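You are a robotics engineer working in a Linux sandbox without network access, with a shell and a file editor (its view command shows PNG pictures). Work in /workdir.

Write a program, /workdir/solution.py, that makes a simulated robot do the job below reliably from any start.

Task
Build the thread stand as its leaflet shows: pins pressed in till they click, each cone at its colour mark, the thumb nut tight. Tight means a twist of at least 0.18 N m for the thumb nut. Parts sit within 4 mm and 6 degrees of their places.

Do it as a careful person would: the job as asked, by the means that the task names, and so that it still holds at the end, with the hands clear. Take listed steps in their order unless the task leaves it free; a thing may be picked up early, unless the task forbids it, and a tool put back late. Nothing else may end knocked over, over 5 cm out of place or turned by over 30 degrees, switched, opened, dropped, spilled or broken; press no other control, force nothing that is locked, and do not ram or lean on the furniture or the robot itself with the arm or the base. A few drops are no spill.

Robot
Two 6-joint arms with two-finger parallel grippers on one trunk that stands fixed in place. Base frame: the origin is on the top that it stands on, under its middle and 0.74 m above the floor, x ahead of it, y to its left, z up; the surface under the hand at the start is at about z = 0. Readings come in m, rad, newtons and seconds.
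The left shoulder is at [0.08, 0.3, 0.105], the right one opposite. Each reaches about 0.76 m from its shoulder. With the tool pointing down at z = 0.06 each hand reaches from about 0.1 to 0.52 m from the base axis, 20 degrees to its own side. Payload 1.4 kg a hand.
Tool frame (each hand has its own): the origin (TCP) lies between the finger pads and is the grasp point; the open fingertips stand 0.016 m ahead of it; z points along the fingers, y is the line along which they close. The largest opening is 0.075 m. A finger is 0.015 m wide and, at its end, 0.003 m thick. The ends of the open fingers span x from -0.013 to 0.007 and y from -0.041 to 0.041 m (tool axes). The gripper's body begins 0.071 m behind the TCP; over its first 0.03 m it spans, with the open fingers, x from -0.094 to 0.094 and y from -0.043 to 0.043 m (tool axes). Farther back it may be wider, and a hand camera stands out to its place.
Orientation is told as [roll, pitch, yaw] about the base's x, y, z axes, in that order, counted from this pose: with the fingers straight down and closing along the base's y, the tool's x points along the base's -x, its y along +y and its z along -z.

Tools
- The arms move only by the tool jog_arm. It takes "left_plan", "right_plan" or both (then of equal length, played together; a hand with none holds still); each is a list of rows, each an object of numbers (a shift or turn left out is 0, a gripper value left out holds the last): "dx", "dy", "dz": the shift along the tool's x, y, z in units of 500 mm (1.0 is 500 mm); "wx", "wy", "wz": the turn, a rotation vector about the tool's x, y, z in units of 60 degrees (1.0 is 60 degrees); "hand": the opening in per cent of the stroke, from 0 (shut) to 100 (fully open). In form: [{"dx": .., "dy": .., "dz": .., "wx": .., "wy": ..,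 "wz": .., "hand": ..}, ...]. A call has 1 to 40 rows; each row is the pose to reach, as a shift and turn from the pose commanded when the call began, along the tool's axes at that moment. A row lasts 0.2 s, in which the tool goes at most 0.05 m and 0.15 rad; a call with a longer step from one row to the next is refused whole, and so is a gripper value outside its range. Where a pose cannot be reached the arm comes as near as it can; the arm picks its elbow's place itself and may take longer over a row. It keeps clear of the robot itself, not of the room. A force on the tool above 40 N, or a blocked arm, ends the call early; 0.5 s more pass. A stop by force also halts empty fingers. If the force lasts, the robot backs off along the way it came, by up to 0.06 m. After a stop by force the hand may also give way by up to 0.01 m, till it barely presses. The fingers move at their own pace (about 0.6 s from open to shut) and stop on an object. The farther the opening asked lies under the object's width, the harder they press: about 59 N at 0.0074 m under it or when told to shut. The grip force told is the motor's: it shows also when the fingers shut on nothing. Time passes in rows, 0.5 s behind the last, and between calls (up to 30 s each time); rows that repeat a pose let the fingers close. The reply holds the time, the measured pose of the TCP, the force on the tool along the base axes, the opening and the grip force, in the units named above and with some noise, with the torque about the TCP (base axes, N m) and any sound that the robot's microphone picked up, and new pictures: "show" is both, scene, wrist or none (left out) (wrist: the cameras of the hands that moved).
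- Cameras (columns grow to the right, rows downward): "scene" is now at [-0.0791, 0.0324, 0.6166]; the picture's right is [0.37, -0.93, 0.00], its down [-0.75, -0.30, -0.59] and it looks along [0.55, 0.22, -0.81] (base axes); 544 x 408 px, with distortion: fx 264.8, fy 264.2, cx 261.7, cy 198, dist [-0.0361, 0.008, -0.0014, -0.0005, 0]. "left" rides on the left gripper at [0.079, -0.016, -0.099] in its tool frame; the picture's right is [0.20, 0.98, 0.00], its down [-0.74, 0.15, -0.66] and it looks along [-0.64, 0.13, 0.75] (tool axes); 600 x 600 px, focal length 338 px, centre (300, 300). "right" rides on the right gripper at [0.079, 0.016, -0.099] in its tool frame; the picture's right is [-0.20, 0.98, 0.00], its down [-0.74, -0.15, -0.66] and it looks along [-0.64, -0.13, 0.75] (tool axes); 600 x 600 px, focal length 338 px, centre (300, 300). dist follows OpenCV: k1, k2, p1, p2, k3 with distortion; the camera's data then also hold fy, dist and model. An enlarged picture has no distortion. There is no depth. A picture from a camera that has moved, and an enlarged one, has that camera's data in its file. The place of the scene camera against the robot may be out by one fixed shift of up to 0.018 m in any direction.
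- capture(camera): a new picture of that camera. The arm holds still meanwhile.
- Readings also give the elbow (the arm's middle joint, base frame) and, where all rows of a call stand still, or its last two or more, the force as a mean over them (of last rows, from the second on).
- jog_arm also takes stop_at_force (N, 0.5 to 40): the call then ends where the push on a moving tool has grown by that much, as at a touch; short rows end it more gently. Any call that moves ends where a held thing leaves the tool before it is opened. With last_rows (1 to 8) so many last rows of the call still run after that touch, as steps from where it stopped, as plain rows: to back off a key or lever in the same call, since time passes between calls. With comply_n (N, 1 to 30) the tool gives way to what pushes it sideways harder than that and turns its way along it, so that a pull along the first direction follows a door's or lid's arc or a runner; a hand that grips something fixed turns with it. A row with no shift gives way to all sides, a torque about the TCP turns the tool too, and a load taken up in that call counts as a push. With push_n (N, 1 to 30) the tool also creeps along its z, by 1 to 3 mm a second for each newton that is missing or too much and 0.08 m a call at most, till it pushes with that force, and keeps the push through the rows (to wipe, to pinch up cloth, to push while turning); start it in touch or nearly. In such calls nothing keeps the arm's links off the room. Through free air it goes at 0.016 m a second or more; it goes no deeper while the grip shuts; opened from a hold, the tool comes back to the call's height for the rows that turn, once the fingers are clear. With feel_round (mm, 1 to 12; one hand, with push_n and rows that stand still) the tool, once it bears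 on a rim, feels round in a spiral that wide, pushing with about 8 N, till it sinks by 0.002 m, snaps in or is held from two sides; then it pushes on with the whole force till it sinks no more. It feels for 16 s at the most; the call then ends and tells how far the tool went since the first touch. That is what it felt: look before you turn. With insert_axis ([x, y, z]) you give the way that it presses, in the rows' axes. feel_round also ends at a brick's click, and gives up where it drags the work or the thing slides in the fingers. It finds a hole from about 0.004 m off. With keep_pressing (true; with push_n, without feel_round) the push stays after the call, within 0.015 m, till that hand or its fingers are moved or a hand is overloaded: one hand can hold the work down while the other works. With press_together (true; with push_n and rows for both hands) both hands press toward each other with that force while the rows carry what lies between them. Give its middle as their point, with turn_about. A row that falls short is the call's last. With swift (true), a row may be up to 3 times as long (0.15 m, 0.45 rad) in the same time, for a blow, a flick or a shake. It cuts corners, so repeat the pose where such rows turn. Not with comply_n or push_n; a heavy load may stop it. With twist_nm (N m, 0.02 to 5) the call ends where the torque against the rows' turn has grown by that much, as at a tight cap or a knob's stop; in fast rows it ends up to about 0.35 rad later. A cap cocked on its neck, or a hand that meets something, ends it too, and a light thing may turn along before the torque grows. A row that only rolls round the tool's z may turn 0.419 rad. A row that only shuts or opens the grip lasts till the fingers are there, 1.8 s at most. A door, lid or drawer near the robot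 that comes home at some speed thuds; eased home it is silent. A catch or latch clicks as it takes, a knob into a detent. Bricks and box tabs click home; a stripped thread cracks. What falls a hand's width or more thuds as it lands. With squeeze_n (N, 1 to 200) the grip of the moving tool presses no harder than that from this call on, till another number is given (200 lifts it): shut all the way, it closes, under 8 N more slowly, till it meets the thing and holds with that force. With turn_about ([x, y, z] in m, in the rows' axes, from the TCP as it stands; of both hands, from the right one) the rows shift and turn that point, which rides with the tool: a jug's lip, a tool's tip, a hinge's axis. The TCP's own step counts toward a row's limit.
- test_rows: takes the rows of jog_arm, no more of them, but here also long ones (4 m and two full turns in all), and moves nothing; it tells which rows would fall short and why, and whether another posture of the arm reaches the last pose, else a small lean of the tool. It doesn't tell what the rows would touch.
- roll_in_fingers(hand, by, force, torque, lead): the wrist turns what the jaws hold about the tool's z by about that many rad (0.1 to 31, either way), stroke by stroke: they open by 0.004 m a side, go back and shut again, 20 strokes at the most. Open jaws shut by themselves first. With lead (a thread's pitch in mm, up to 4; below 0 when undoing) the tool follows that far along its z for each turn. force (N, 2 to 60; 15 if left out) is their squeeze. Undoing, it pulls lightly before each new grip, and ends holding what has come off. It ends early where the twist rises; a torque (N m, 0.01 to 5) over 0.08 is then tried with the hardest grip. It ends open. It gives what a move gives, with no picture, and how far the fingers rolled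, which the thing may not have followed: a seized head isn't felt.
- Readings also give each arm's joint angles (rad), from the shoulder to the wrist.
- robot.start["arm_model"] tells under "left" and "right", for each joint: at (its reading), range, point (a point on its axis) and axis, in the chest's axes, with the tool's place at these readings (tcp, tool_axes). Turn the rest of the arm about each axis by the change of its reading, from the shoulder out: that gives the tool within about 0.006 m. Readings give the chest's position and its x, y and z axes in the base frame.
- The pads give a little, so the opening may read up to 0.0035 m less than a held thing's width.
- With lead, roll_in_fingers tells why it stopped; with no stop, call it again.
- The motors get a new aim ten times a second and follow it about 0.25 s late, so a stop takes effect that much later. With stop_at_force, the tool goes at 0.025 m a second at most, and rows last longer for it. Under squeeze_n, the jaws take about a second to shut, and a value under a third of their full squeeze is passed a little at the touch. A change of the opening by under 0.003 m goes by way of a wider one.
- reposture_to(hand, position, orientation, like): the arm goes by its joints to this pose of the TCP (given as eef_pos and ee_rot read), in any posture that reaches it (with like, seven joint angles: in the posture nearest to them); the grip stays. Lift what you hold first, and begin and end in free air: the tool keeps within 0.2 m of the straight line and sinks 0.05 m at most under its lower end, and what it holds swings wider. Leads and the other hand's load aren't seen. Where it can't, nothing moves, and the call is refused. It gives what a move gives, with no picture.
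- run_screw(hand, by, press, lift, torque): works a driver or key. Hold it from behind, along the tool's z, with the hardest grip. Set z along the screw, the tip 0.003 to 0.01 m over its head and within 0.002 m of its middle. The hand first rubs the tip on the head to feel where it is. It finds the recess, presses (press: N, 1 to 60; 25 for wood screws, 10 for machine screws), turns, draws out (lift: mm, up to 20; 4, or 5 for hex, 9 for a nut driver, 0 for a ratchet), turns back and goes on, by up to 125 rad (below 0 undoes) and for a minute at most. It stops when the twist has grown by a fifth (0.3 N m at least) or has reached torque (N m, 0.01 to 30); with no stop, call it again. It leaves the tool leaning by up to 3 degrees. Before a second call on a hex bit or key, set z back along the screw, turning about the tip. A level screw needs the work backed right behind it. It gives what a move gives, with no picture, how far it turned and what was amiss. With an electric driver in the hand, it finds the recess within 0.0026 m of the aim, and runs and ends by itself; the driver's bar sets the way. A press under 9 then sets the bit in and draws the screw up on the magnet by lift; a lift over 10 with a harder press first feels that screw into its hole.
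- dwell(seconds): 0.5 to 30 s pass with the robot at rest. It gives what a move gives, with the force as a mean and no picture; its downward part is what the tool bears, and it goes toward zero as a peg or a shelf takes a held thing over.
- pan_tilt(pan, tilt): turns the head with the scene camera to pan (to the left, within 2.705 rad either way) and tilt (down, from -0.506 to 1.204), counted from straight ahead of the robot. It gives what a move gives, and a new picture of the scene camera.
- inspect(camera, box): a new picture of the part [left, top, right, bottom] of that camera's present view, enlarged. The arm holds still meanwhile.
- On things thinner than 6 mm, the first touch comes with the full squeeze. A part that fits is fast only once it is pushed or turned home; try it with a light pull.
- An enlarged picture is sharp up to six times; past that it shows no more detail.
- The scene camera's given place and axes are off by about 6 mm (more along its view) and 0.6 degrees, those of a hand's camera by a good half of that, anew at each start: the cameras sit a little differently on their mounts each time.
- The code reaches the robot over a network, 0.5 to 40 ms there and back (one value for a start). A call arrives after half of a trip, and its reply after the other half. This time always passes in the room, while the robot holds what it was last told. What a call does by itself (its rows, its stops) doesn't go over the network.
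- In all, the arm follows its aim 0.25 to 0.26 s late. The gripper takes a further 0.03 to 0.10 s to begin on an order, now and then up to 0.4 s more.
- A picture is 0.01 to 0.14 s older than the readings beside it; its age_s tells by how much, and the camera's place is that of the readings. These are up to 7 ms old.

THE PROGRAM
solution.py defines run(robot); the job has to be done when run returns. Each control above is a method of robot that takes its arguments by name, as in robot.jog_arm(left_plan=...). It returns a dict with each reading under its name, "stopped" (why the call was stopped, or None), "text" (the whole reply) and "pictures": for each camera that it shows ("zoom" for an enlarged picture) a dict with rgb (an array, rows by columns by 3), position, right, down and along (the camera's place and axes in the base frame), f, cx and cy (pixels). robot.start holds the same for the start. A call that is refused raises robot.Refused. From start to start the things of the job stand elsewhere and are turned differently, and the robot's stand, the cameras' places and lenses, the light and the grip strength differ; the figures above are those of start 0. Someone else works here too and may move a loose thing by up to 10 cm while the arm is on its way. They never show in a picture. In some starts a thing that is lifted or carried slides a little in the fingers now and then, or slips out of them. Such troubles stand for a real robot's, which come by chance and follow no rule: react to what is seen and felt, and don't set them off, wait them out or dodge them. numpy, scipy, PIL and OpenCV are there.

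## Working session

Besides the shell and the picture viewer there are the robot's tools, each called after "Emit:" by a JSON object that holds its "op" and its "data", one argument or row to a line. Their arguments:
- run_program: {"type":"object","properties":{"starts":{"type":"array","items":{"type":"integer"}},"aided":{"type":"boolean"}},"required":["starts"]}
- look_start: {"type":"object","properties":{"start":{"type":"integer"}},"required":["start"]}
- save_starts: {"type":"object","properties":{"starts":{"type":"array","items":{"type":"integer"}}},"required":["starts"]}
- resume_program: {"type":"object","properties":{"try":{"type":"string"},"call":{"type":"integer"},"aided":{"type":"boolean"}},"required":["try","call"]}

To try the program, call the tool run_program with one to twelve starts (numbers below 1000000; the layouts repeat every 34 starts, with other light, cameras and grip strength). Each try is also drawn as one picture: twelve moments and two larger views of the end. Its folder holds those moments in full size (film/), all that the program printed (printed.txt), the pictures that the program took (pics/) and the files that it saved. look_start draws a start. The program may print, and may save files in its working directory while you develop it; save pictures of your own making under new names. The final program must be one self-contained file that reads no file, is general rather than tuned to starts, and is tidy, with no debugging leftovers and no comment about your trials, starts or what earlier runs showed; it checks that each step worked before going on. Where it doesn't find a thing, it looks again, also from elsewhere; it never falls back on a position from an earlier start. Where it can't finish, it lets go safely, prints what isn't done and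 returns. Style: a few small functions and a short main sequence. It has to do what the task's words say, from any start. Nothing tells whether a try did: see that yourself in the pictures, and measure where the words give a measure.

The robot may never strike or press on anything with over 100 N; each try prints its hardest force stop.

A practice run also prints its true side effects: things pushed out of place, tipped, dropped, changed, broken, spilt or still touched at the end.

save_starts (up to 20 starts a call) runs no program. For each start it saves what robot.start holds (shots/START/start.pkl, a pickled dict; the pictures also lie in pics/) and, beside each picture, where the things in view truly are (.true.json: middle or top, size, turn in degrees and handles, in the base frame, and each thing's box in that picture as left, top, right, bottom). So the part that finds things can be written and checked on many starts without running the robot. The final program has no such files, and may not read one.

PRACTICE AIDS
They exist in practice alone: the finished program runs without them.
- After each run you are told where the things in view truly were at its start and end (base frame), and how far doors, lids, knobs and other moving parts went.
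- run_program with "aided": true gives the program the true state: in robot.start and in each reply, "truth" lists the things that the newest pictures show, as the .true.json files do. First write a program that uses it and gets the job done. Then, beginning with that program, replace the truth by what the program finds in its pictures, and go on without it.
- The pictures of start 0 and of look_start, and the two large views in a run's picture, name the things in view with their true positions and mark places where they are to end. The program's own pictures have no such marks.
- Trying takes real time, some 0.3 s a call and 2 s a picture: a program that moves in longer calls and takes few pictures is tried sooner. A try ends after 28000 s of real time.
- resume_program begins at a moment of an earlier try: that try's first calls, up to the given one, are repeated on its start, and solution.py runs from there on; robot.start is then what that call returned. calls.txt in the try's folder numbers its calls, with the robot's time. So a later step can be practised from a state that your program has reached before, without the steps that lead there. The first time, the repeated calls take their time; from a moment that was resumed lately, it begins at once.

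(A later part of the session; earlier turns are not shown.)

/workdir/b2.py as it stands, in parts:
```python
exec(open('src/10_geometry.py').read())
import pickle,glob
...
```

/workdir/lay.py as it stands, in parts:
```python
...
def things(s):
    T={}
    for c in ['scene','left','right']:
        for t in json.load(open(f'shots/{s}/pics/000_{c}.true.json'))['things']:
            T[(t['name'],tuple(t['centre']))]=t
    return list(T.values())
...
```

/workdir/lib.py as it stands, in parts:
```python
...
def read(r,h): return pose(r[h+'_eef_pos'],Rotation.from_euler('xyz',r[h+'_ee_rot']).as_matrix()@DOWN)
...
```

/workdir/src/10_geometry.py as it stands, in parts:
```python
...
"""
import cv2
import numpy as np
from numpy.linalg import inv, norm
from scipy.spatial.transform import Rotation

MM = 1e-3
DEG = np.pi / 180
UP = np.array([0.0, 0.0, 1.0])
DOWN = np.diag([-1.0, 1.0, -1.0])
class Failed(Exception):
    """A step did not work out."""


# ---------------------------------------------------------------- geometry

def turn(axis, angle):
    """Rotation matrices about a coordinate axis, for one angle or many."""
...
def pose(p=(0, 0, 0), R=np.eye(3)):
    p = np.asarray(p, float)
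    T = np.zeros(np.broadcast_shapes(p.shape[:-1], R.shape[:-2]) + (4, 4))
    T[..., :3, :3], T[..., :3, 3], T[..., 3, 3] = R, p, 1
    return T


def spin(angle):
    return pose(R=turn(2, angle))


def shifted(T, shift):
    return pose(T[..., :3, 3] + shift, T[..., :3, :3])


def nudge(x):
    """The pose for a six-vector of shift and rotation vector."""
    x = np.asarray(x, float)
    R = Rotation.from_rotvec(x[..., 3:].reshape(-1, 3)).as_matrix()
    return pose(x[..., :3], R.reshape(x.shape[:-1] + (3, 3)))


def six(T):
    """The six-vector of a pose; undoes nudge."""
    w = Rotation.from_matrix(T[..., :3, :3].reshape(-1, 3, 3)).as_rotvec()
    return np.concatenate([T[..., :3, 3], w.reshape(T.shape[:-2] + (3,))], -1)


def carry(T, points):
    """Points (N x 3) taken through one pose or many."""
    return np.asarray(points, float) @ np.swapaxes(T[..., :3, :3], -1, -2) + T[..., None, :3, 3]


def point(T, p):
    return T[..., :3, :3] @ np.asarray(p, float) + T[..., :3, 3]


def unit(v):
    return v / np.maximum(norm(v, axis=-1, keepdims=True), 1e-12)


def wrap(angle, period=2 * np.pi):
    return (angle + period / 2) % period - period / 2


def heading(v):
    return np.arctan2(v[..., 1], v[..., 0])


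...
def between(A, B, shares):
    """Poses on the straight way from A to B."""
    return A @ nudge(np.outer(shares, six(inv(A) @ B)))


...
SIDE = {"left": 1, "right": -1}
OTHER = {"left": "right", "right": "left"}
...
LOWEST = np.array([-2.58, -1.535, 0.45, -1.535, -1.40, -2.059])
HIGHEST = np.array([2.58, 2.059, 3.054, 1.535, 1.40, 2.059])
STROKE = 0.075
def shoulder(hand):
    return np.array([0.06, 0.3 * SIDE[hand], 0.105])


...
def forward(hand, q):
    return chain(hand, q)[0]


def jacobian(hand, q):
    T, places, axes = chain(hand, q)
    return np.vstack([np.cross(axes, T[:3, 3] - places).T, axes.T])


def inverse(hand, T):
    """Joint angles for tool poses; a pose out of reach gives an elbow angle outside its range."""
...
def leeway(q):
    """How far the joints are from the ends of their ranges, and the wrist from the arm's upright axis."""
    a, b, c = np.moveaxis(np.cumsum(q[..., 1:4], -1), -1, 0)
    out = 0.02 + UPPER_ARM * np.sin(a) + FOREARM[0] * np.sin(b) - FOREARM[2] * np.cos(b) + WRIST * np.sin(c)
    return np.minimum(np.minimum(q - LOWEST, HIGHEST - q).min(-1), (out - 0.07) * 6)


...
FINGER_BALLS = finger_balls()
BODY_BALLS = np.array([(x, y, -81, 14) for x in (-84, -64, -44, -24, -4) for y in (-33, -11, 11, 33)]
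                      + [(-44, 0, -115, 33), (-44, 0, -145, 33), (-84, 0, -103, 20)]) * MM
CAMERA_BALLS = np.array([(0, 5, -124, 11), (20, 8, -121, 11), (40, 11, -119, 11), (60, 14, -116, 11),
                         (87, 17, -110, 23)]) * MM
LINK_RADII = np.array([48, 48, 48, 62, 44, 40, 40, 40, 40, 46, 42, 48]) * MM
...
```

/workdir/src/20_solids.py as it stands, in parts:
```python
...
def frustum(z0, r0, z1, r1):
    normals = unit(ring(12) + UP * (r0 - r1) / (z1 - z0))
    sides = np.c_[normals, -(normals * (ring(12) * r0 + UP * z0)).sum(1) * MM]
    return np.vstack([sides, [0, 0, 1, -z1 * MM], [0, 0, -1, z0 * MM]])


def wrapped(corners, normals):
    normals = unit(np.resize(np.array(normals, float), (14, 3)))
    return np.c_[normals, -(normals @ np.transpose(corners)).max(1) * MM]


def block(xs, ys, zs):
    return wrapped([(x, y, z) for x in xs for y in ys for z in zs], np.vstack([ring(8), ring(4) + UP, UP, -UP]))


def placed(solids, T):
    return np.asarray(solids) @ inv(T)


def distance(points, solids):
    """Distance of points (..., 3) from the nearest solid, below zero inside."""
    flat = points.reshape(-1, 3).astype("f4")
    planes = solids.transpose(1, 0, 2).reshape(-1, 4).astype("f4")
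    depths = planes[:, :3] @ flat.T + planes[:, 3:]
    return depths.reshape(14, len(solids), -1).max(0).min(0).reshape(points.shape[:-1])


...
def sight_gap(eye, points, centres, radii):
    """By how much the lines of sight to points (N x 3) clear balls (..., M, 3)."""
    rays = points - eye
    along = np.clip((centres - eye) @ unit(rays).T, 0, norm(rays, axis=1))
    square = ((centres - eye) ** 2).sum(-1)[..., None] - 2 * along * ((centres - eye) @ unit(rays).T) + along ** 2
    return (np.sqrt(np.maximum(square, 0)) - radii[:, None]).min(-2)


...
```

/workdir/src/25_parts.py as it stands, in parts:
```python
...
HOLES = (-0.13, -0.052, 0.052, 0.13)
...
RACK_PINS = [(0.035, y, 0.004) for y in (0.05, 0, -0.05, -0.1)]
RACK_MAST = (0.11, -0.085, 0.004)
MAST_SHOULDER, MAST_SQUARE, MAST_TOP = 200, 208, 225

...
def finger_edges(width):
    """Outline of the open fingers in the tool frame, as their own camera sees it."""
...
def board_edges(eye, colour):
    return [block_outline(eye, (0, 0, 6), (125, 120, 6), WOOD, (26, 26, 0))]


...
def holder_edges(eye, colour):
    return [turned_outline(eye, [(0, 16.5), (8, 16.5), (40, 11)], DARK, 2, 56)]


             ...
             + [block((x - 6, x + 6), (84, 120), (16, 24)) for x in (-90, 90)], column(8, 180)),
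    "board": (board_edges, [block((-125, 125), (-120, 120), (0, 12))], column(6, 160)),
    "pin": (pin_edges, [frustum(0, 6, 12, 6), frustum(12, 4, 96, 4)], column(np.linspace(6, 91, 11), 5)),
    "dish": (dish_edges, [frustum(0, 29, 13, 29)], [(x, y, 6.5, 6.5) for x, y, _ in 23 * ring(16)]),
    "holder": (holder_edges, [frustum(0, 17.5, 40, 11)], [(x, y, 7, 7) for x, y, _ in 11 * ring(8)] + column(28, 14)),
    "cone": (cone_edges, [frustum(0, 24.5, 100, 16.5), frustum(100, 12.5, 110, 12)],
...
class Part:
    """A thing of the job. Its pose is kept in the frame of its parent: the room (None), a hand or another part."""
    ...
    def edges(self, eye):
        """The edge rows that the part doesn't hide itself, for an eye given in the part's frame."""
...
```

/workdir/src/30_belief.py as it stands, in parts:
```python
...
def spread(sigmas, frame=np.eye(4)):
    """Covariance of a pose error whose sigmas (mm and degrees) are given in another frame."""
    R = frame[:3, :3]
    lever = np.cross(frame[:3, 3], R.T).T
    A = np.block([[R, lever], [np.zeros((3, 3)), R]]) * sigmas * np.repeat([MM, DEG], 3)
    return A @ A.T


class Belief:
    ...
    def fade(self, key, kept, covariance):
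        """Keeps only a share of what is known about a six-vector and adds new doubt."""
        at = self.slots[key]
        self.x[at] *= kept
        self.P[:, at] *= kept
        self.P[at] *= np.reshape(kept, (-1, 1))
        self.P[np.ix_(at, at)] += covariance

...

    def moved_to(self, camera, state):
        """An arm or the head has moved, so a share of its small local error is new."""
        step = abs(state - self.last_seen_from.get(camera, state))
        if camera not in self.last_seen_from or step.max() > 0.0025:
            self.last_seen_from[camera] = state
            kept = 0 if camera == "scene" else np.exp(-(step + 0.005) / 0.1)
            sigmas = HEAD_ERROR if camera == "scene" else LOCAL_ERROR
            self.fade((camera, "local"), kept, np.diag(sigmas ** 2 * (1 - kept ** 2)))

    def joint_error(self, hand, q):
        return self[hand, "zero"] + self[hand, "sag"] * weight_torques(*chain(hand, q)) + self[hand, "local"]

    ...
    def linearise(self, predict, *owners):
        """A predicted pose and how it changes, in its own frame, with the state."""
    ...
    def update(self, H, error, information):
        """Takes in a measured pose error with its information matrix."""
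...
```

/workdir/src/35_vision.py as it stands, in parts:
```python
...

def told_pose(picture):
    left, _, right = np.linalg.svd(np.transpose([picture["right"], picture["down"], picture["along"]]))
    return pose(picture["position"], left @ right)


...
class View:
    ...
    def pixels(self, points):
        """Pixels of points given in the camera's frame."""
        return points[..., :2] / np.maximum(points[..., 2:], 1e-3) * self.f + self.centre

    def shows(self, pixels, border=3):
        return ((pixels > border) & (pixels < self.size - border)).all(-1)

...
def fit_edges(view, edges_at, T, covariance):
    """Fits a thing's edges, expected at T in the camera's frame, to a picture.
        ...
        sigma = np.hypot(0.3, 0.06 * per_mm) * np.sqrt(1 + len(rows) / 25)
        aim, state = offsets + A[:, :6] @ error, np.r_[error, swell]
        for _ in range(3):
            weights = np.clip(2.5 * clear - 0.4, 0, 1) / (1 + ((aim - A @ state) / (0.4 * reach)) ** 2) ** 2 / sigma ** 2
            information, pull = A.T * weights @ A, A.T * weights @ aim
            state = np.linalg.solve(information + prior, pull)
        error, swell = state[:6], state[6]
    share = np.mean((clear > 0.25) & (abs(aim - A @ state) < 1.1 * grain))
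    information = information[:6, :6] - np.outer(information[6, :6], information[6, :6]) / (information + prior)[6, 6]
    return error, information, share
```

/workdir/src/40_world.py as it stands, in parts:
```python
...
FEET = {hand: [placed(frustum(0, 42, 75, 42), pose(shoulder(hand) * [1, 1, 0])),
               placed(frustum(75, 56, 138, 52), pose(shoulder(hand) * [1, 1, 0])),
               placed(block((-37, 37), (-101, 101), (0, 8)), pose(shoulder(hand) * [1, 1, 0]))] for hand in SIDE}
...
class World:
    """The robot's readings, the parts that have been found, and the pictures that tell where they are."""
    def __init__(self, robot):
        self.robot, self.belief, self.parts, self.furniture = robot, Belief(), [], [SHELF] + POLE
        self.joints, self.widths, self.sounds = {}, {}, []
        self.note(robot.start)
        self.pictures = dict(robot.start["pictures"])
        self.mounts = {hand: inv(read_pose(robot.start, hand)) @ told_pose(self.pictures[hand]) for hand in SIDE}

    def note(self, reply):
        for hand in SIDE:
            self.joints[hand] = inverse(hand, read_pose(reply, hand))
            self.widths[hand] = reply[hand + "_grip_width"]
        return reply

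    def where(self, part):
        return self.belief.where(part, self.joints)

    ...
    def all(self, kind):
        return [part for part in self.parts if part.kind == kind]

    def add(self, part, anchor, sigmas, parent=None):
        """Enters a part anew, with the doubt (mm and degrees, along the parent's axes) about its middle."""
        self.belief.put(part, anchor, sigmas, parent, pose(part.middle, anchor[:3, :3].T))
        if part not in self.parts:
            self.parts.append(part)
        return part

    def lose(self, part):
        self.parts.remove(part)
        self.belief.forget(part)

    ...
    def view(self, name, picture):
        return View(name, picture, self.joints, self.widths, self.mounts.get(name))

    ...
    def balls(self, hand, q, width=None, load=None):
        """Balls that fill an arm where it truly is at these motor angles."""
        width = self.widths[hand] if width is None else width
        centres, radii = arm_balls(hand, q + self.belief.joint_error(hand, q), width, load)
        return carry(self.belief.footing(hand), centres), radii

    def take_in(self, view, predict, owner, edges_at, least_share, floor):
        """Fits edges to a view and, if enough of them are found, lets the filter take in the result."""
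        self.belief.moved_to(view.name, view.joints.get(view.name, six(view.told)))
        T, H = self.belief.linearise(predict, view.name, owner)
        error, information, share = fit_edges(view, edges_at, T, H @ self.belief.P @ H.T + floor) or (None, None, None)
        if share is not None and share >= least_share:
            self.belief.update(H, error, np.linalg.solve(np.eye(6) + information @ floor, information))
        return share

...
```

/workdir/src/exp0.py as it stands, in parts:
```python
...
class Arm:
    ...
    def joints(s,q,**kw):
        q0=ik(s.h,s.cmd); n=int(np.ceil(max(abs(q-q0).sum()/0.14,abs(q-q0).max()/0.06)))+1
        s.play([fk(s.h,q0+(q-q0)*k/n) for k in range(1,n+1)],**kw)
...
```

View /workdir/m.png

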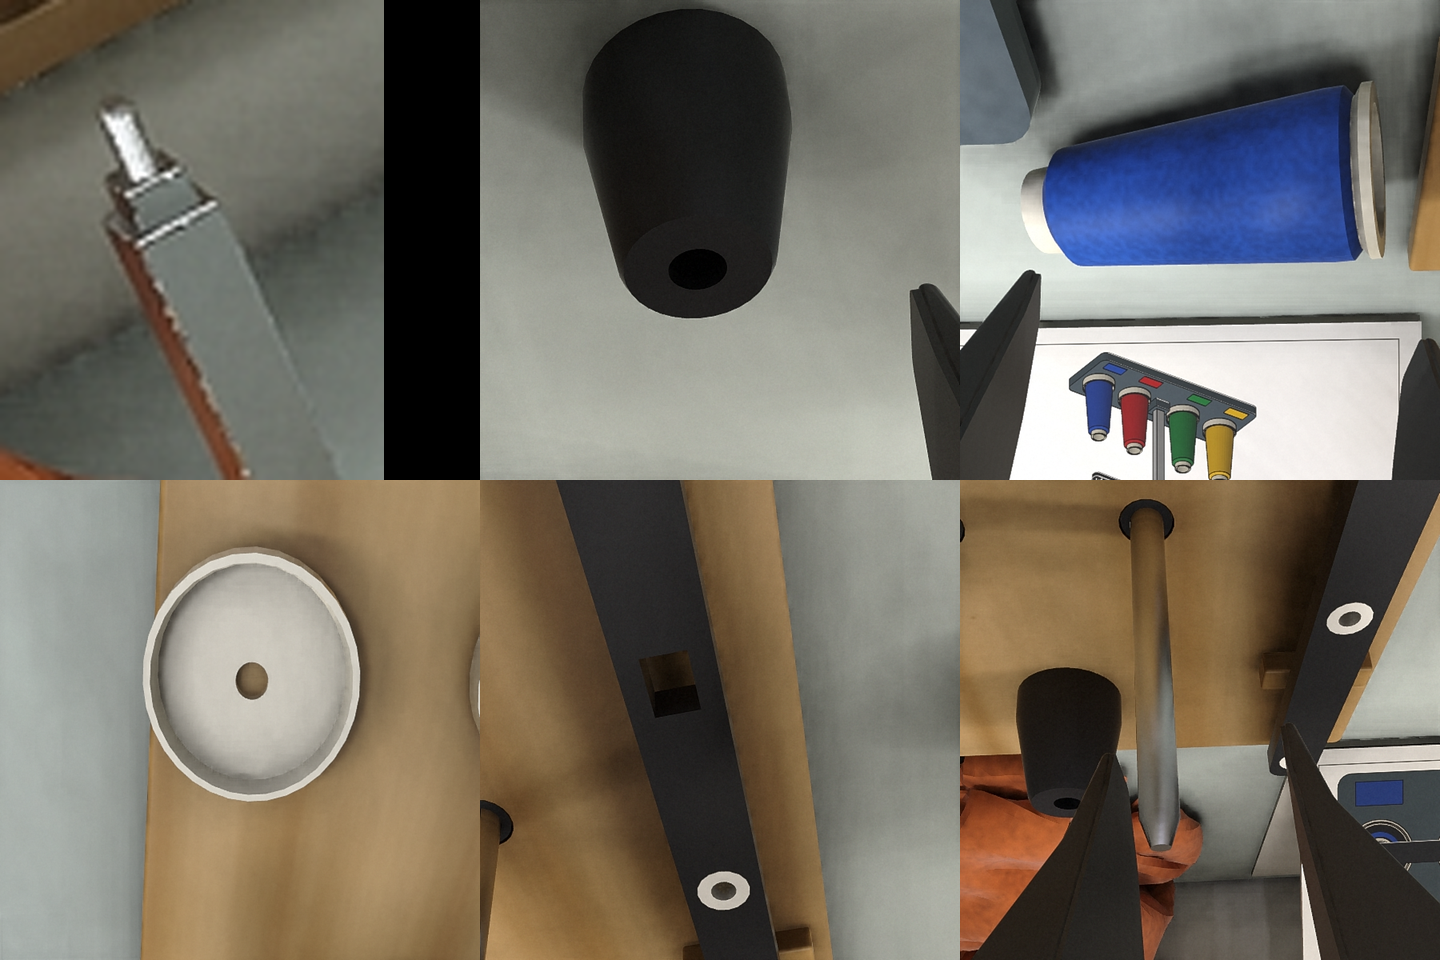

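```bash
cd /workdir; python3 - <<'EOF'
s=open('src/25_parts.py').read()
s=s.replace("(125, 120, 6)","(130, 125, 6)").replace("block((-125, 125), (-120, 120), (0, 12))","block((-130, 130), (-125, 125), (0, 12))")
s=s.replace("[(0, 16.5), (8, 16.5), (40, 11)]","[(0, 16.5), (12, 16.3), (40, 11)]").replace("[frustum(0, 17.5, 40, 11)]","[frustum(0, 16.7, 12, 16.5), frustum(12, 16.5, 40, 11)]")
s=s.replace("MAST_SHOULDER, MAST_SQUARE, MAST_TOP = 200, 208, 225","MAST_SHOULDER, MAST_SQUARE, MAST_TOP = 205, 212, 225")
open('src/25_parts.py','w').write(s)
s=open('src/40_world.py').read()
a=s.index('    def take_in');
s=s[:a]+'''    def take_in(self, view, predict, owner, edges_at, least_share, floor, stray=None):
        """Fits edges to a view and, if enough of them are found, lets the filter take in the result.

        With stray, the covariance of a move that the owner may have made, a clearly better fit farther off wins.
        """
        self.belief.moved_to(view.name, view.joints.get(view.name, view.told[:3, 3]))
        T, H = self.belief.linearise(predict, view.name, owner)
        covariance = H @ self.belief.P @ H.T + floor
        fit = fit_edges(view, edges_at, T, covariance)
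        if fit is None:
            return None
        if stray is not None and fit.share < 0.92:
            own = H[:, self.belief.slots[owner]]
            wide = fit_edges(view, edges_at, T, covariance + own @ stray @ own.T)
            if wide and wide.share > max(fit.share + 0.08, least_share):
                self.belief.fade(owner, 1, stray)
                fit = wide
        if fit.share >= least_share:
            self.belief.update(H, fit.error, np.linalg.solve(np.eye(6) + fit.information @ floor, fit.information))
        return fit.share

    def measure(self, view, part, stray=None, least_share=0.5):
        """Measures a part in a view. Gives the share of its edges that were found, or None if it is out of sight."""
        self.belief.rebase(part)
        in_sight, expected = self.in_sight(view, part), self.belief.where(part, view.joints)

        def edges_at(T):
            rows = part.edges(inv(T)[:3, 3])
            return rows[in_sight(carry(expected, rows[:, :3])) & view.shows(view.pixels(carry(T, rows[:, :3])))]

        return self.take_in(view, lambda: inv(self.belief.camera(view)) @ self.belief.where(part, view.joints), part,
                            edges_at, least_share, spread([0.15, 0.15, 0.15, 0.1, 0.1, 0.1], pose(part.middle)), stray)

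    def measure_fingers(self, view):
        """The open fingers show how the camera sits on its hand."""
        return self.take_in(view, lambda: inv(view.mount @ nudge(self.belief[view.name, "mount"])), None,
                            lambda T: finger_edges(view.widths[view.name]), 0.65, spread([0.9, 0.5, 0.9, 0.4, 0.4, 0.4]))

    def camera(self, name):
        if name in SIDE:
            return self.tool(name) @ self.mounts[name] @ nudge(self.belief[name, "mount"])
        return self.belief.camera(self.view(name, self.pictures[name]))

    def turn_head(self, place):
        way = place - self.camera("scene")[:3, 3]
        slope = np.clip(np.arctan2(-way[2], norm(way[:2])), 0.3, 1.15)
        self.pictures["scene"] = self.robot.pan_tilt(pan=float(heading(way)), tilt=float(slope))["pictures"]["scene"]

    def look(self, name, place=None, radius=0.07):
        """A new view of a camera: its whole picture, or an enlarged one of what lies round a place."""
        if place is None:
            return self.view(name, self.robot.capture(camera=name)["pictures"][name])
        if name == "scene" and unit(point(inv(self.camera(name)), place))[2] < np.cos(0.35):
            self.turn_head(place)
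        whole, local = self.view(name, self.pictures[name]), point(inv(self.camera(name)), place)
        half = whole.size / 2 * np.clip(2 * whole.f * radius / max(local[2], 0.01) / whole.size[1], 1 / 6, 1)
        middle = np.clip(whole.pixels(local), half, whole.size - half)
        box = np.r_[middle - half, middle + half].round().astype(int).tolist()
        return self.view(name, self.robot.inspect(camera=name, box=box)["pictures"]["zoom"])


'''
s=s.replace("self.joints, self.widths, self.sounds = {}, {}, []","self.joints, self.widths = {}, {}")
open('src/40_world.py','w').write(s)
s=open('src/35_vision.py').read()
s=s.replace("    return error, information, share\n","    return Fit(np.linalg.lstsq(information, pull, rcond=1e-9)[0], information, share)\n")
s=s.replace('''    information = information[:6, :6] - np.outer(information[6, :6], information[6, :6]) / (information + prior)[6, 6]
''','''    tied = information[6, :6] / (information + prior)[6, 6]
    information, pull = information[:6, :6] - np.outer(tied, information[6, :6]), pull[:6] - tied * pull[6]
''')
s=s.replace("def told_pose",'Fit = namedtuple("Fit", "error information share")\n\n\ndef told_pose')
open('src/35_vision.py','w').write(s)
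s=open('src/10_geometry.py').read()
s=s.replace("import cv2\n","from collections import namedtuple\n\nimport cv2\n").replace("from scipy.spatial.transform","from scipy.sparse.csgraph import dijkstra\nfrom scipy.spatial.transform")
open('src/10_geometry.py','w').write(s)
s=open('src/30_belief.py').read()
s=s.replace('''    def moved_to(''','''    def rebase(self, part):
        """Takes a part's estimated error into its anchor."""
        at, move = self.slots[part], nudge(self[part])
        back = np.kron(np.eye(2), move[:3, :3].T)
        part.anchor, self.x[at] = part.anchor @ move, 0
        self.P[at] = back @ self.P[at]
        self.P[:, at] = self.P[:, at] @ back.T

    def moved_to(''')
open('src/30_belief.py','w').write(s)
EOF
cat > src/45_arm.py <<'EOF'
# ---------------------------------------------------------------- moving an arm

FRICTION = np.array([7.5, 19, 21, 23, 17, 16]) * 1e-3
STIFFNESS = np.array([80, 80, 80, 10, 10, 10])
TUCKED = np.array([0, -0.6, 2.0, 1.42, 0, 0])
PARKED = {hand: np.array([-0.5 * side, -0.7, 1.62, 0.5, 0, 1.5 * side]) for hand, side in SIDE.items()}
LINKS, FINGERS = len(LINK_RADII), 2 * len(FINGER_BALLS)
PADDING = np.repeat([0.012, 0, 0.004], [LINKS, FINGERS, len(BODY_BALLS) + len(CAMERA_BALLS)])


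def ball_gaps(centres, radii, others, other_radii):
    squares = (centres ** 2).sum(-1)[..., None] + (others ** 2).sum(-1)[..., None, :]
    squares -= 2 * centres @ np.swapaxes(others, -1, -2)
    return (np.sqrt(np.maximum(squares, 0)) - radii[:, None] - other_radii).min((-1, -2))


def clearance(world, hand, q, solids, width=None, load=None):
    """For many motor angles, how far the arm and its load keep from the solids, the table and the arm itself."""
    centres, radii = world.balls(hand, q, width, load)
    radii[:len(PADDING)] += PADDING
    outer, outer_radii = centres[:, 3:], radii[3:]
    gaps = np.minimum(distance(outer, np.concatenate([solids, FEET[hand]])), outer[..., 2]) - outer_radii
    own = ball_gaps(centres[:, LINKS:], radii[LINKS:], centres[:, :6], LINK_RADII[:6])
    return np.minimum(gaps.min(-1), own)


def row_lengths(hand, path):
    """The steps of a path of joint angles, as shares of the longest row."""
    poses = forward(hand, path)
    steps = six(inv(poses[:-1]) @ poses[1:])
    return np.max([norm(steps[:, :3], axis=1) / 0.05, norm(steps[:, 3:], axis=1) / 0.15,
                   abs(np.diff(path, axis=0)).max(1) / 0.2], axis=0)


def subdivided(path, counts):
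    counts = np.broadcast_to(counts, len(path) - 1)
    return np.vstack([path[:1]] + [np.linspace(a, b, n + 1)[1:] for a, b, n in zip(path, path[1:], counts)])


def timed(hand, path, speed):
    """Joint angles row by row along a path, at a share of the top speed, with a soft start and end."""
    path = subdivided(np.array(path), 12)
    times = np.r_[0, np.cumsum(row_lengths(hand, path) / speed + 1e-9)]
    ticks = np.arange(int(min(times[-1] + 2.6, 2 * times[-1] + 1)))
    gone = np.r_[0, np.cumsum(np.minimum(np.minimum(ticks + 0.9, ticks[::-1] + 0.4) / 2, 1))]
    return np.transpose([np.interp(gone / gone[-1] * times[-1], times, joint) for joint in path.T])


def route(world, hand, start, goal, gaps):
    """Motor angles on a short free way from start to goal, by a road map whose roads are tested as they are needed."""
    ends = np.array([start, goal])
    end_gaps = gaps(ends)

    def free(a, b):
        path = np.linspace(a, b, int(3 * row_lengths(hand, np.linspace(a, b, 6)).sum()) + 4)
        eased = end_gaps - 0.002 + 0.03 * abs(path[:, None] - ends).max(-1)
        needed = np.minimum(eased.min(1), 0.022)
        return (leeway(path).min() > min(0.03, leeway(ends).min() - 0.01)
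                and all((gaps(path[k::3]) > needed[k::3]).all() for k in range(3)))

    if free(start, goal):
        return ends
    random = np.random.default_rng(0)
    raised = shifted(forward(hand, np.repeat(ends, 150, axis=0)), random.normal(0.05 * UP, 0.035, (300, 3)))
    middles = np.linspace(start, goal, 300) + random.normal(size=(300, 6)) * [0.3, 0.3, 0.3, 0.4, 0.3, 0.4]
    middles[:, 1:4] += random.random((300, 1)) * ([-0.1, 1.5, 0.9] - middles[:, 1:4])
    stops = np.vstack([inverse(hand, raised @ nudge(random.normal(size=(300, 6)) * np.repeat([0, 0.2], 3))), middles])
    stops = stops[leeway(stops) > 0.06]
    stops = np.vstack([ends, random.permutation(stops[gaps(stops) > 0.026])[:110]])
    costs = norm((stops[:, None] - stops) * [1.5, 1.5, 1.2, 1, 1, 1], axis=-1) ** 1.15 + 0.15
    tested = set()
    for _ in range(700):
        before, way = dijkstra(costs, indices=1, return_predecessors=True)[1], [0]
        while way[-1] > 1 or len(way) == 1:
            way.append(before[way[-1]])
        if way[-1] < 0:
            break
        for a, b in zip(way, way[1:]):
            if (a, b) not in tested and not free(stops[a], stops[b]):
                costs[a, b] = costs[b, a] = np.inf
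                break
            tested.add((a, b))
        else:
            return stops[way]
    raise Failed(f"no free way for the {hand} arm")


class Arm:
    """One arm. Its joints trail their command by their friction, so the command leads by what was last needed."""

    def __init__(self, world, hand):
        self.world, self.robot, self.hand = world, world.robot, hand
        self.command, self.leads = self.q.copy(), {-1: -FRICTION, 1: FRICTION}
        self.heard = ""

    @property
    def q(self):
        return self.world.joints[self.hand]

    @property
    def tool(self):
        return self.world.tool(self.hand)

    @property
    def width(self):
        return self.world.widths[self.hand]

    @property
    def load(self):
        return next((part for part in self.world.parts if part.parent == self.hand), None)

    def jog(self, rows, **options):
        reply = self.world.note(self.robot.jog_arm(**{self.hand + "_plan": rows}, **options))
        self.heard += str(reply.get("sound", ""))
        return reply

    def relax(self, reply=None):
        """Makes the present pose the commanded one."""
        T = forward(self.hand, self.q)
        self.command = self.q.copy()
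        try:
            angles = Rotation.from_matrix(T[:3, :3] @ DOWN).as_euler("xyz")
            self.world.note(self.robot.reposture_to(hand=self.hand, position=T[:3, 3].tolist(), orientation=angles.tolist()))
        except self.robot.Refused:
            pass

    def play(self, commands, opening=None, **options):
        """Sends joint angles as rows, and fails where the arm is stopped or falls short."""
        path = np.vstack([self.command, np.clip(commands, LOWEST, HIGHEST)])
        path = subdivided(path, (row_lengths(self.hand, path) / 0.95).astype(int) + 1)[1:]
        grip = {} if opening is None else {"hand": float(min(100 * opening / STROKE, 100))}
        for piece in np.array_split(path, (len(path) - 1) // 40 + 1):
            steps = six(inv(forward(self.hand, self.command)) @ forward(self.hand, piece)) / np.repeat([0.5, 60 * DEG], 3)
            reply = self.jog([dict(zip(("dx", "dy", "dz", "wx", "wy", "wz"), step), **grip) for step in steps.tolist()], **options)
            self.command = piece[-1]
            if reply["stopped"] or any("reach" in key for key in reply):
                self.relax()
                raise Stopped(f"the {self.hand} arm was stopped: {reply['stopped'] or 'out of reach'}")

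    def led(self, path):
        """The commands that make the joints follow a path."""
        steps = np.diff(path, axis=0)
        return path[1:] + np.where(steps > 0, self.leads[1], self.leads[-1]) * np.minimum(abs(steps) / 3e-4, 1)

    def follow(self, path, speed, opening=None, learn=True):
        path = timed(self.hand, [self.q, *path], speed)
        commands = self.led(path)
        self.play(np.vstack([commands[0] + path[0] - path[1], commands]), opening)
        for way in (-1, 1) if learn else ():
            lead = way * np.clip(way * (self.command - self.q), 0.4 * FRICTION, 1.8 * FRICTION)
            self.leads[way] = np.where(way * (path[-1] - path[-2]) > 3e-4, lead, self.leads[way])

    def motors(self, T):
        q = self.world.belief.motors(self.hand, T)
        if leeway(q).min() < 0:
            raise Failed(f"out of the {self.hand} arm's reach")
        return q

    def slide(self, T, speed=0.25, opening=None, learn=True):
        """Takes the tool straight to a pose."""
        self.follow(self.motors(between(self.tool, T, np.linspace(0, 1, 7)[1:])), speed, opening, learn)

    def miss(self, T, tip=(0, 0, 0)):
        return point(T, tip) - point(self.tool, tip)

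    def settle(self, T, tolerance=0.0005, tip=(0, 0, 0)):
        """Brings a point of the tool's frame to where a pose has it, through free air."""
        for count in range(5):
            if count and norm(self.miss(T, tip)) < tolerance:
                break
            self.slide(T)

    def travel(self, goal, opening=None):
        """Goes to motor angles round all that is in the way."""
        world, other, part = self.world, OTHER[self.hand], self.load
        solids, other_arm = world.solids(self.hand, part), world.balls(other, world.joints[other])
        load = part and np.c_[carry(world.belief.own(part), part.balls[:, :3]), part.balls[:, 3]]
        bulky = np.r_[:LINKS, LINKS:len(other_arm[1]):4, -1]

        def gaps(q):
            apart = ball_gaps(*world.balls(self.hand, q, None, load), other_arm[0][bulky], other_arm[1][bulky] + 0.02)
            return np.minimum(apart, clearance(world, self.hand, q, solids, None, load))

        if abs(goal - self.q).max() > 0.03:
            self.follow(route(world, self.hand, self.q, goal, gaps)[1:], 0.65 if part else 0.85, learn=False)
        if opening is not None and abs(opening - self.width) > 0.003:
            self.open(opening)

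    def open(self, width):
        self.jog([{"hand": float(min(100 * width / STROKE, 100))}])

    def shut(self, force):
        self.jog([{"hand": 0}], squeeze_n=force)

    def push(self, T, force, tip=(0, 0, 0), shakes=4):
        """Holds the tool at a pose and pushes with a force at a point of its frame, shaking the friction off."""
        wrench = np.r_[force, np.cross(T[:3, :3] @ tip, force)]
        q = self.motors(T)
        aim = q + jacobian(self.hand, q + self.world.belief.joint_error(self.hand, q)).T @ wrench / STIFFNESS
        ramp = np.linspace(self.command, aim, 3 + int(norm(force) / 5))[1:]
        self.play(np.vstack([ramp, aim + np.outer((-1) ** np.arange(shakes), FRICTION * [1, 1, -1, 1, -1, 1]).repeat(2, 0), aim]))


EOF
python3 - <<'EOF'
s=open('/workdir/src/10_geometry.py').read()
s=s.replace('''    """A step did not work out."""
''','''    """A step did not work out."""


class Stopped(Failed):
    """A move ended early."""
''')
open('/workdir/src/10_geometry.py','w').write(s)
EOF
cat > src/50_grips.py <<'EOF'
# ---------------------------------------------------------------- choosing how to hold a part

PAD = np.array([-0.001, 0, 0.01])
Grip = namedtuple("Grip", "pose width cost")


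def grips(heights, leans, best_lean, width, facing=0, pad=PAD):
    """Tool poses in a part's frame, with the pads at these heights (mm) and the fingers leaning by these degrees."""
    return [Grip(pose(UP * height * MM, turn(2, facing) @ turn(1, -lean * DEG) @ DOWN) @ pose(-pad), width * MM,
                 ((lean - best_lean) / 45) ** 2 + 0.3 * k) for k, height in enumerate(heights) for lean in leans]


DEEP_PAD = np.array([-0.002, 0, 0.004])
GRIPS = {
    "pin": grips([68], range(0, 76, 10), 25, 8, pad=DEEP_PAD),
    "dish": grips([11.5], range(22, 50, 9), 25, 58),
    "holder": grips([11.5], range(-60, 61, 12), 20, 33),
    "cone": grips([80], range(-84, 85, 12), 25, 36) + grips([58], range(-84, 61, 12), -30, 40),
    "mast": sum((grips([170, 145], range(20, 91, 10), 50, width, facing, DEEP_PAD)
                 for width, facing in ((12, 0), (16, np.pi / 2))), []),
    "bar": grips([4], range(-60, 71, 10), 25, 18, pad=DEEP_PAD),
    "nut": grips([11.5], range(10, 51, 8), 22, 28),
}
SPINS = {"mast": 2, "bar": 2}
SQUEEZE = {"pin": 200, "dish": 25, "holder": 30, "cone": 30, "mast": 200, "bar": 200, "nut": 200}
TAKING_GAP, LEAVING_GAP, LIFT, BACK_OFF = 0.022, 0.012, 0.035, 0.05


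def backed(T, length=BACK_OFF):
    """The tool drawn back from a grip."""
    return shifted(T, length * unit(0.6 * UP - T[..., :3, 2]))


def ways_to_hold(world, part, hand, T, gap, rise, wanted=None, watched=None):
    """For each grip of a part that is at T: the cost of the best way to hold it so, and the tool's pose.

    The fingers must get in or out opened by a gap, and the part must rise straight up. It is good if the scene camera
    sees the watched place meanwhile.
    """
    choices, count = GRIPS[part.kind], SPINS.get(part.kind, 24)
    tools = T @ spin(np.arange(count) * 2 * np.pi / count) @ np.array([grip.pose for grip in choices])[:, None]
    q = world.belief.motors(hand, np.array([tools, backed(tools, BACK_OFF / 2), backed(tools),
                                            shifted(tools, UP * rise / 2), shifted(tools, UP * rise)]))
    room = leeway(q).min(0)
    costs = np.where(room > 0.05, 0.04 / np.maximum(room - 0.02, 0.01) + (q[0, ..., 4:] ** 2) @ [0.4, 0.12], np.inf)
    solids = world.solids(hand, part)
    solids = solids[[distance(T[None, :3, 3], solid[None])[0] < 0.3 for solid in solids] | (np.arange(len(solids)) < 4)]
    with_part, eye = np.concatenate([solids, placed(part.solids, T)]), world.camera("scene")[:3, 3]
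    for k, grip in enumerate(choices):
        if wanted is not None and not wanted[k]:
            costs[k] = np.inf
        at = np.flatnonzero(np.isfinite(costs[k]))
        if len(at):
            opened = clearance(world, hand, q[:3, k, at].reshape(-1, 6), with_part, min(grip.width + gap, STROKE))
            risen = clearance(world, hand, q[3:, k, at].reshape(-1, 6), solids, grip.width)
            gaps = np.r_[opened, risen].reshape(5, -1)
            costs[k, at] += np.where(gaps.min(0) > 0.0008, grip.cost + (0.002 / np.maximum(gaps, 0.001)).sum(0), np.inf)
            if watched is not None:
                centres, radii = world.balls(hand, q[4, k, at], grip.width)
                costs[k, at] += 0.8 * (sight_gap(eye, watched[None], centres, radii)[:, 0] < 0.006)
    best = costs.argmin(1)
    return costs[np.arange(len(best)), best], tools[np.arange(len(best)), best]


EOF
cat > g1.py <<'EOF'
from w1 import *
import lay
def truth_pose(t,part):
    R=turn(2,t['yaw']*DEG)
    if t['tilt']>3: R=R@turn(1,t['tilt']*DEG)
    size=t['size'];return pose(t['centre'],R)@pose((0,.008*(part.kind=='base'),-size[2]/2))
NAMES={'thread stand base':'base','cone dish':'dish','cone holder':'holder','steel mast':'mast','thread guide bar':'bar','spool pin':'pin','thumb nut':'nut','fittings board':'rack','cone board':'board'}
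def world_of(s):
    r=R();r.start=pickle.load(open(f'shots/{s}/start.pkl','rb'));W=World(r);T=lay.things(s)
    m=np.array([t for t in T if 'mast' in t['name']][0]['centre'])*[1,1,0];rack=pose(m-np.array(RACK_MAST)*[1,1,0])
    z=[1]*6;W.add(Part('rack'),rack,z);W.add(Part('board'),shifted(rack,[0,.65,0]),z)
    W.furniture.append(placed(wrapped([(160,80,0),(160,600,0),(355,80,270),(355,600,270),(400,80,0)],[(-1,0,.72),(0,1,0),(0,-1,0),UP,-UP,(1,0,0)]),rack))
    for p in RACK_PINS: W.add(Part('pin'),rack@pose(p),z)
    W.add(Part('bar'),rack@pose((0,.102,.024)),z);W.add(Part('nut'),rack@pose((0,.65,.012)),z)
    for t in T:
        p=Part('cone',t['name'].split()[0]) if 'thread cone' in t['name'] else Part(NAMES[t['name']])
        if p.kind not in('pin','bar','nut'): W.add(p,truth_pose(t,p),z)
    return W
SEAT=dict(pin=(.006,.03),dish=(.018,.098),holder=(.03,.086),cone=(.022,.094),mast=(.005,.045),bar=(.21,.035),nut=(.218,.028))
if __name__=='__main__':
  for s in map(int,sys.argv[1:]):
    W=world_of(s);B=W.where(W.all('base')[0]);out=[];t0=time.time()
    for kind,(z,rise) in SEAT.items():
        xs=HOLES if kind in('pin','dish','holder','cone') else (0,)
        picks={(p,h):ways_to_hold(W,p,h,W.where(p),TAKING_GAP,LIFT)[0] for p in W.all(kind) for h in SIDE}
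        puts={(x,h):ways_to_hold(W,Part(kind,'red'),h,B@pose((x,0,z)),LEAVING_GAP,rise)[0] for x in xs for h in SIDE}
        o=kind+' '
        for p in W.all(kind):
            if min(picks[p,h].min() for h in SIDE)>99: o+='NOPICK(%.2f,%.2f)'%tuple(W.where(p)[:2,3])
        for x in xs:
            c=min((picks[p,h]+puts[x,h]).min() for p,h in picks)
            o+=' NOPUT' if min(puts[x,h].min() for h in SIDE)>99 else ' R' if c>99 else ' %.0f'%c
        out.append(o)
        for p in W.all(kind): W.lose(p)
        for x in xs: W.add(Part(kind,'red'),B@pose((x,0,z-.009*(kind=='holder'))),[1]*6)
    print(s,' | '.join(out),'%.0fs'%(time.time()-t0),flush=True)
EOF
export OMP_NUM_THREADS=1 OPENBLAS_NUM_THREADS=1; (python3 g1.py $(seq 0 16) > a.txt & python3 g1.py $(seq 17 33) > b.txt; wait); cat a.txt b.txt
```

```text
0 pin  2 2 2 2 | dish  2 2 2 2 | holder  3 2 2 3 | cone  2 2 2 2 | mast  2 | bar NOPICK(0.37,0.03) R | nut  3 1s
1 pin  2 2 2 2 | dish NOPICK(0.38,0.51) 2 2 2 2 | holder  3 2 2 2 | cone  2 2 2 2 | mast  2 | bar NOPICK(0.37,-0.17) R | nut  3 1s
2 pin  2 2 2 2 | dish  2 2 2 2 | holder  2 2 3 2 | cone  2 2 2 2 | mast  2 | bar NOPICK(0.37,-0.17) NOPUT | nut  3 2s
3 pin  2 2 2 2 | dish  2 2 2 2 | holder  3 3 3 3 | cone  2 2 2 2 | mast  2 | bar NOPICK(0.37,-0.07) NOPUT | nut  3 1s
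4 pin  2 2 2 2 | dish  2 2 2 2 | holder  3 3 3 3 | cone  2 2 2 2 | mast  2 | bar NOPICK(0.37,-0.07) NOPUT | nut  3 1s
5 pin  2 2 2 2 | dish  2 2 2 2 | holder  2 2 2 2 | cone  2 2 2 2 | mast  3 | bar NOPICK(0.37,0.03) NOPUT | nut  3 1s
6 pin  2 2 2 2 | dish  2 2 2 2 | holder  2 2 2 2 | cone  2 2 2 2 | mast  2 | bar NOPICK(0.32,-0.17) NOPUT | nut  3 2s
7 pin  2 2 2 2 | dish  2 2 2 2 | holder  3 2 2 2 | cone  2 2 2 2 | mast  R | bar NOPICK(0.37,-0.37) R | nut  3 1s
8 pin  3 2 2 2 | dish  NOPUT 2 2 2 | holder  NOPUT 2 2 3 | cone NOPICK(0.41,-0.11) 2 2 2 2 | mast  2 | bar NOPICK(0.37,-0.47) NOPUT | nut  3 1s
9 pin  2 2 2 2 | dish  2 2 2 2 | holder  2 2 3 3 | cone  2 2 2 2 | mast  2 | bar NOPICK(0.37,-0.27) NOPUT | nut  3 2s
10 pin  2 2 2 2 | dish  2 2 2 2 | holder  2 2 2 3 | cone  2 2 2 2 | mast  2 | bar NOPICK(0.37,-0.12) NOPUT | nut  3 1s
11 pin  2 2 2 2 | dish  2 2 2 2 | holder  3 3 3 3 | cone  2 2 2 2 | mast  2 | bar NOPICK(0.37,-0.07) NOPUT | nut  3 2s
12 pin  2 2 2 2 | dish NOPICK(0.17,0.31) 2 2 2 2 | holder  2 3 3 3 | cone NOPICK(0.40,0.18) 2 2 2 2 | mast  2 | bar NOPICK(0.37,-0.17) NOPUT | nut  3 1s
13 pin  2 2 2 2 | dish  2 2 2 2 | holder  3 2 2 2 | cone  2 2 2 2 | mast  2 | bar NOPICK(0.37,-0.27) NOPUT | nut  3 1s
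14 pin  2 2 2 2 | dish  2 2 2 2 | holder  3 3 3 2 | cone  2 2 2 2 | mast  2 | bar NOPICK(0.37,-0.17) NOPUT | nut  3 1s
15 pin  2 2 2 2 | dish  2 2 2 3 | holder  4 4 3 3 | cone  2 2 2 2 | mast  2 | bar NOPICK(0.37,-0.17) NOPUT | nut  3 1s
16 pin  2 2 2 2 | dish  2 2 2 2 | holder  3 3 3 2 | cone  2 2 2 2 | mast  2 | bar NOPICK(0.37,-0.17) NOPUT | nut  3 1s
17 pin  2 2 2 2 | dish  2 2 2 2 | holder  3 2 2 2 | cone  2 2 2 2 | mast  2 | bar NOPICK(0.37,-0.17) NOPUT | nut  3 2s
18 pin  2 2 2 2 | dish  2 2 2 3 | holder  2 2 2 3 | cone  2 2 2 2 | mast  2 | bar NOPICK(0.37,-0.27) NOPUT | nut  3 1s
19 pin  2 2 2 2 | dish NOPICK(0.15,0.33) 2 2 2 2 | holder  2 2 3 2 | cone  2 2 2 2 | mast  2 | bar NOPICK(0.37,-0.17) NOPUT | nut  3 2s
20 pin  2 2 2 2 | dish  2 3 2 2 | holder  2 2 2 2 | cone NOPICK(0.43,0.80) 2 2 2 2 | mast  3 | bar NOPICK(0.37,0.03) NOPUT | nut  3 1s
21 pin  2 2 2 2 | dish  2 2 2 2 | holder NOPICK(0.50,-0.37) 3 3 2 2 | cone  2 2 2 2 | mast  2 | bar NOPICK(0.37,-0.07) NOPUT | nut  3 1s
22 pin  2 2 2 2 | dish  2 2 2 2 | holder  2 2 2 2 | cone  2 2 2 2 | mast  2 | bar NOPICK(0.37,-0.47) NOPUT | nut  3 1s
23 pin  2 2 2 2 | dish  2 2 2 2 | holder NOPICK(0.15,-0.65) 2 2 2 2 | cone  2 2 2 2 | mast  2 | bar NOPICK(0.37,-0.47) NOPUT | nut  3 1s
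24 pin  2 2 2 2 | dish  2 2 2 2 | holder  2 2 2 2 | cone  2 2 2 2 | mast  3 | bar NOPICK(0.37,0.03) NOPUT | nut  3 1s
25 pin  2 2 2 2 | dish  2 2 2 2 | holder NOPICK(0.31,-0.34) 2 2 2 3 | cone NOPICK(0.30,0.71) 2 2 2 2 | mast  2 | bar NOPICK(0.37,-0.07) NOPUT | nut  3 1s
26 pin  2 2 2 2 | dish  2 2 2 2 | holder NOPICK(0.18,-0.16) 3 2 2 2 | cone  2 2 2 2 | mast  2 | bar NOPICK(0.37,-0.07) NOPUT | nut  3 1s
27 pin  2 2 2 2 | dish  2 2 2 2 | holder  2 2 2 2 | cone  2 2 2 2 | mast  2 | bar NOPICK(0.37,-0.12) NOPUT | nut  3 1s
28 pin  2 2 2 2 | dish  2 2 2 2 | holder  3 3 2 2 | cone  2 2 2 2 | mast  2 | bar NOPICK(0.37,-0.07) R | nut  3 1s
29 pin  2 2 2 2 | dish  2 2 2 2 | holder  3 2 2 3 | cone NOPICK(0.28,0.77) 2 2 2 2 | mast  2 | bar NOPICK(0.37,0.03) R | nut  3 1s
30 pin  2 2 2 2 | dish  2 2 2 2 | holder  2 2 3 4 | cone  2 2 2 2 | mast  R | bar NOPICK(0.37,-0.17) R | nut  3 2s
31 pin  2 2 2 2 | dish  2 2 2 2 | holder  2 2 2 3 | cone  2 2 2 2 | mast  2 | bar NOPICK(0.37,0.03) R | nut  3 1s
32 pin  2 2 2 2 | dish NOPICK(0.17,0.34) 2 2 2 2 | holder  2 2 2 3 | cone  2 2 2 2 | mast  3 | bar NOPICK(0.37,-0.07) NOPUT | nut  3 1s
33 pin  2 2 2 2 | dish  2 2 3 3 | holder  3 2 2 2 | cone  2 2 2 2 | mast  2 | bar NOPICK(0.37,-0.37) NOPUT | nut  3 1s
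```

```bash
cd /workdir; cat > g2.py <<'EOF'
from g1 import *
for s in range(34):
    W=world_of(s);B=W.where(W.all('base')[0]);o=f'{s:2d} '
    for h in SIDE:
        d=B[:3,3]-shoulder(h);o+=f' | r{norm(d[:2]):.2f} a{wrap(heading(B[:3,0])-heading(d),np.pi)/DEG:4.0f} '
        L=np.arange(-70,71,10);G=np.array([g.pose for g in grips([3],L,0,18)])
        T=np.array([B@pose((0,0,z))@spin(a)@G for z in(.21,.236) for a in(0,np.pi)]).reshape(2,2,-1,4,4)
        lw=leeway(inverse(h,T)).min(0).max(0)
        o+=''.join(('.' if v<0 else str(min(9,int(v/.05))))+(':' if l in(-10,0) else '') for v,l in zip(lw,L))
    print(o)
st=pickle.load(open('shots/0/start.pkl','rb'));print([j['range'] for j in st['arm_model']['left']['joints']] if 'joints' in st['arm_model']['left'] else st['arm_model']['left'].keys())
EOF
python3 g2.py
```

```text
 0  | r0.28 a  10 .......:.:.048997 | r0.57 a -72 .......:.:.......
 1  | r0.30 a  34 .......:.:..36999 | r0.51 a -58 .12....:.:......5
 2  | r0.39 a -51 .1111..:.:...2695 | r0.47 a  41 .......:.:...2999
 3  | r0.42 a -69 .......:.:....... | r0.58 a  39 .......:.:......9
 4  | r0.25 a -32 .......:.:..25897 | r0.51 a  51 .......:.:.....77
 5  | r0.31 a -82 .......:.:....... | r0.63 a  29 .......:.:......6
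 6  | r0.36 a -46 ..00...:.:..04796 | r0.44 a  36 .......:.:...5999
 7  | r0.46 a  80 .......:.:....... | r0.28 a -25 .......:.:.037999
 8  | r0.68 a -30 .......:.:....... | r0.39 a  88 .......:.:.......
 9  | r0.33 a  49 23321..:.:..03685 | r0.39 a -64 331....:.:.....12
10  | r0.35 a -56 36420..:.:...1354 | r0.51 a  37 .......:.:....799
11  | r0.26 a  50 3321...:.:..01343 | r0.46 a -59 2340...:.:.....44
12  | r0.29 a  45 23320..:.:..13695 | r0.44 a -63 341....:.:.....13
13  | r0.39 a  59 3642...:.:....254 | r0.33 a -53 35531..:.:...2474
14  | r0.38 a -52 .1221..:.:...2585 | r0.46 a  39 .......:.:...3999
15  | r0.42 a -50 ..000..:.:...1696 | r0.49 a  48 .......:.:....497
16  | r0.38 a -41 .......:.:..15998 | r0.45 a  46 .......:.:...1797
17  | r0.33 a  45 ..00...:.:..14796 | r0.42 a -61 3631...:.:....044
18  | r0.45 a  38 .......:.:...4999 | r0.35 a -59 3431...:.:...0233
19  | r0.39 a -51 .1111..:.:...2695 | r0.47 a  41 .......:.:...2999
20  | r0.31 a -82 .......:.:....... | r0.63 a  29 .......:.:......6
21  | r0.35 a  48 .0110..:.:..03795 | r0.42 a -53 .0110..:.:...0595
22  | r0.63 a -27 .......:.:......8 | r0.31 a  83 .......:.:.......
23  | r0.62 a -38 .......:.:......3 | r0.31 a  71 .......:.:.......
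24  | r0.30 a -84 .......:.:....... | r0.64 a  27 .......:.:......7
25  | r0.32 a  43 ..00...:.:..14796 | r0.49 a -50 .......:.:....197
26  | r0.36 a -52 13331..:.:...2585 | r0.56 a  50 .......:.:......7
27  | r0.27 a  43 34320..:.:..13685 | r0.44 a -70 .......:.:.......
28  | r0.33 a  33 .......:.:..37999 | r0.42 a -71 .......:.:.......
29  | r0.28 a  21 .......:.:.048999 | r0.56 a -63 1......:.:.......
30  | r0.31 a -61 0100...:.:....00. | r0.40 a   2 .......:.:..49999
31  | r0.27 a  28 .......:.:.036999 | r0.59 a -51 .......:.:.......
32  | r0.34 a -65 000....:.:....... | r0.55 a  34 .......:.:.....99
33  | r0.53 a -33 .......:.:....499 | r0.34 a  63 2210...:.:....011
dict_keys(['at', 'range', 'point', 'axis', 'slides', 'tcp', 'tool_axes'])
```

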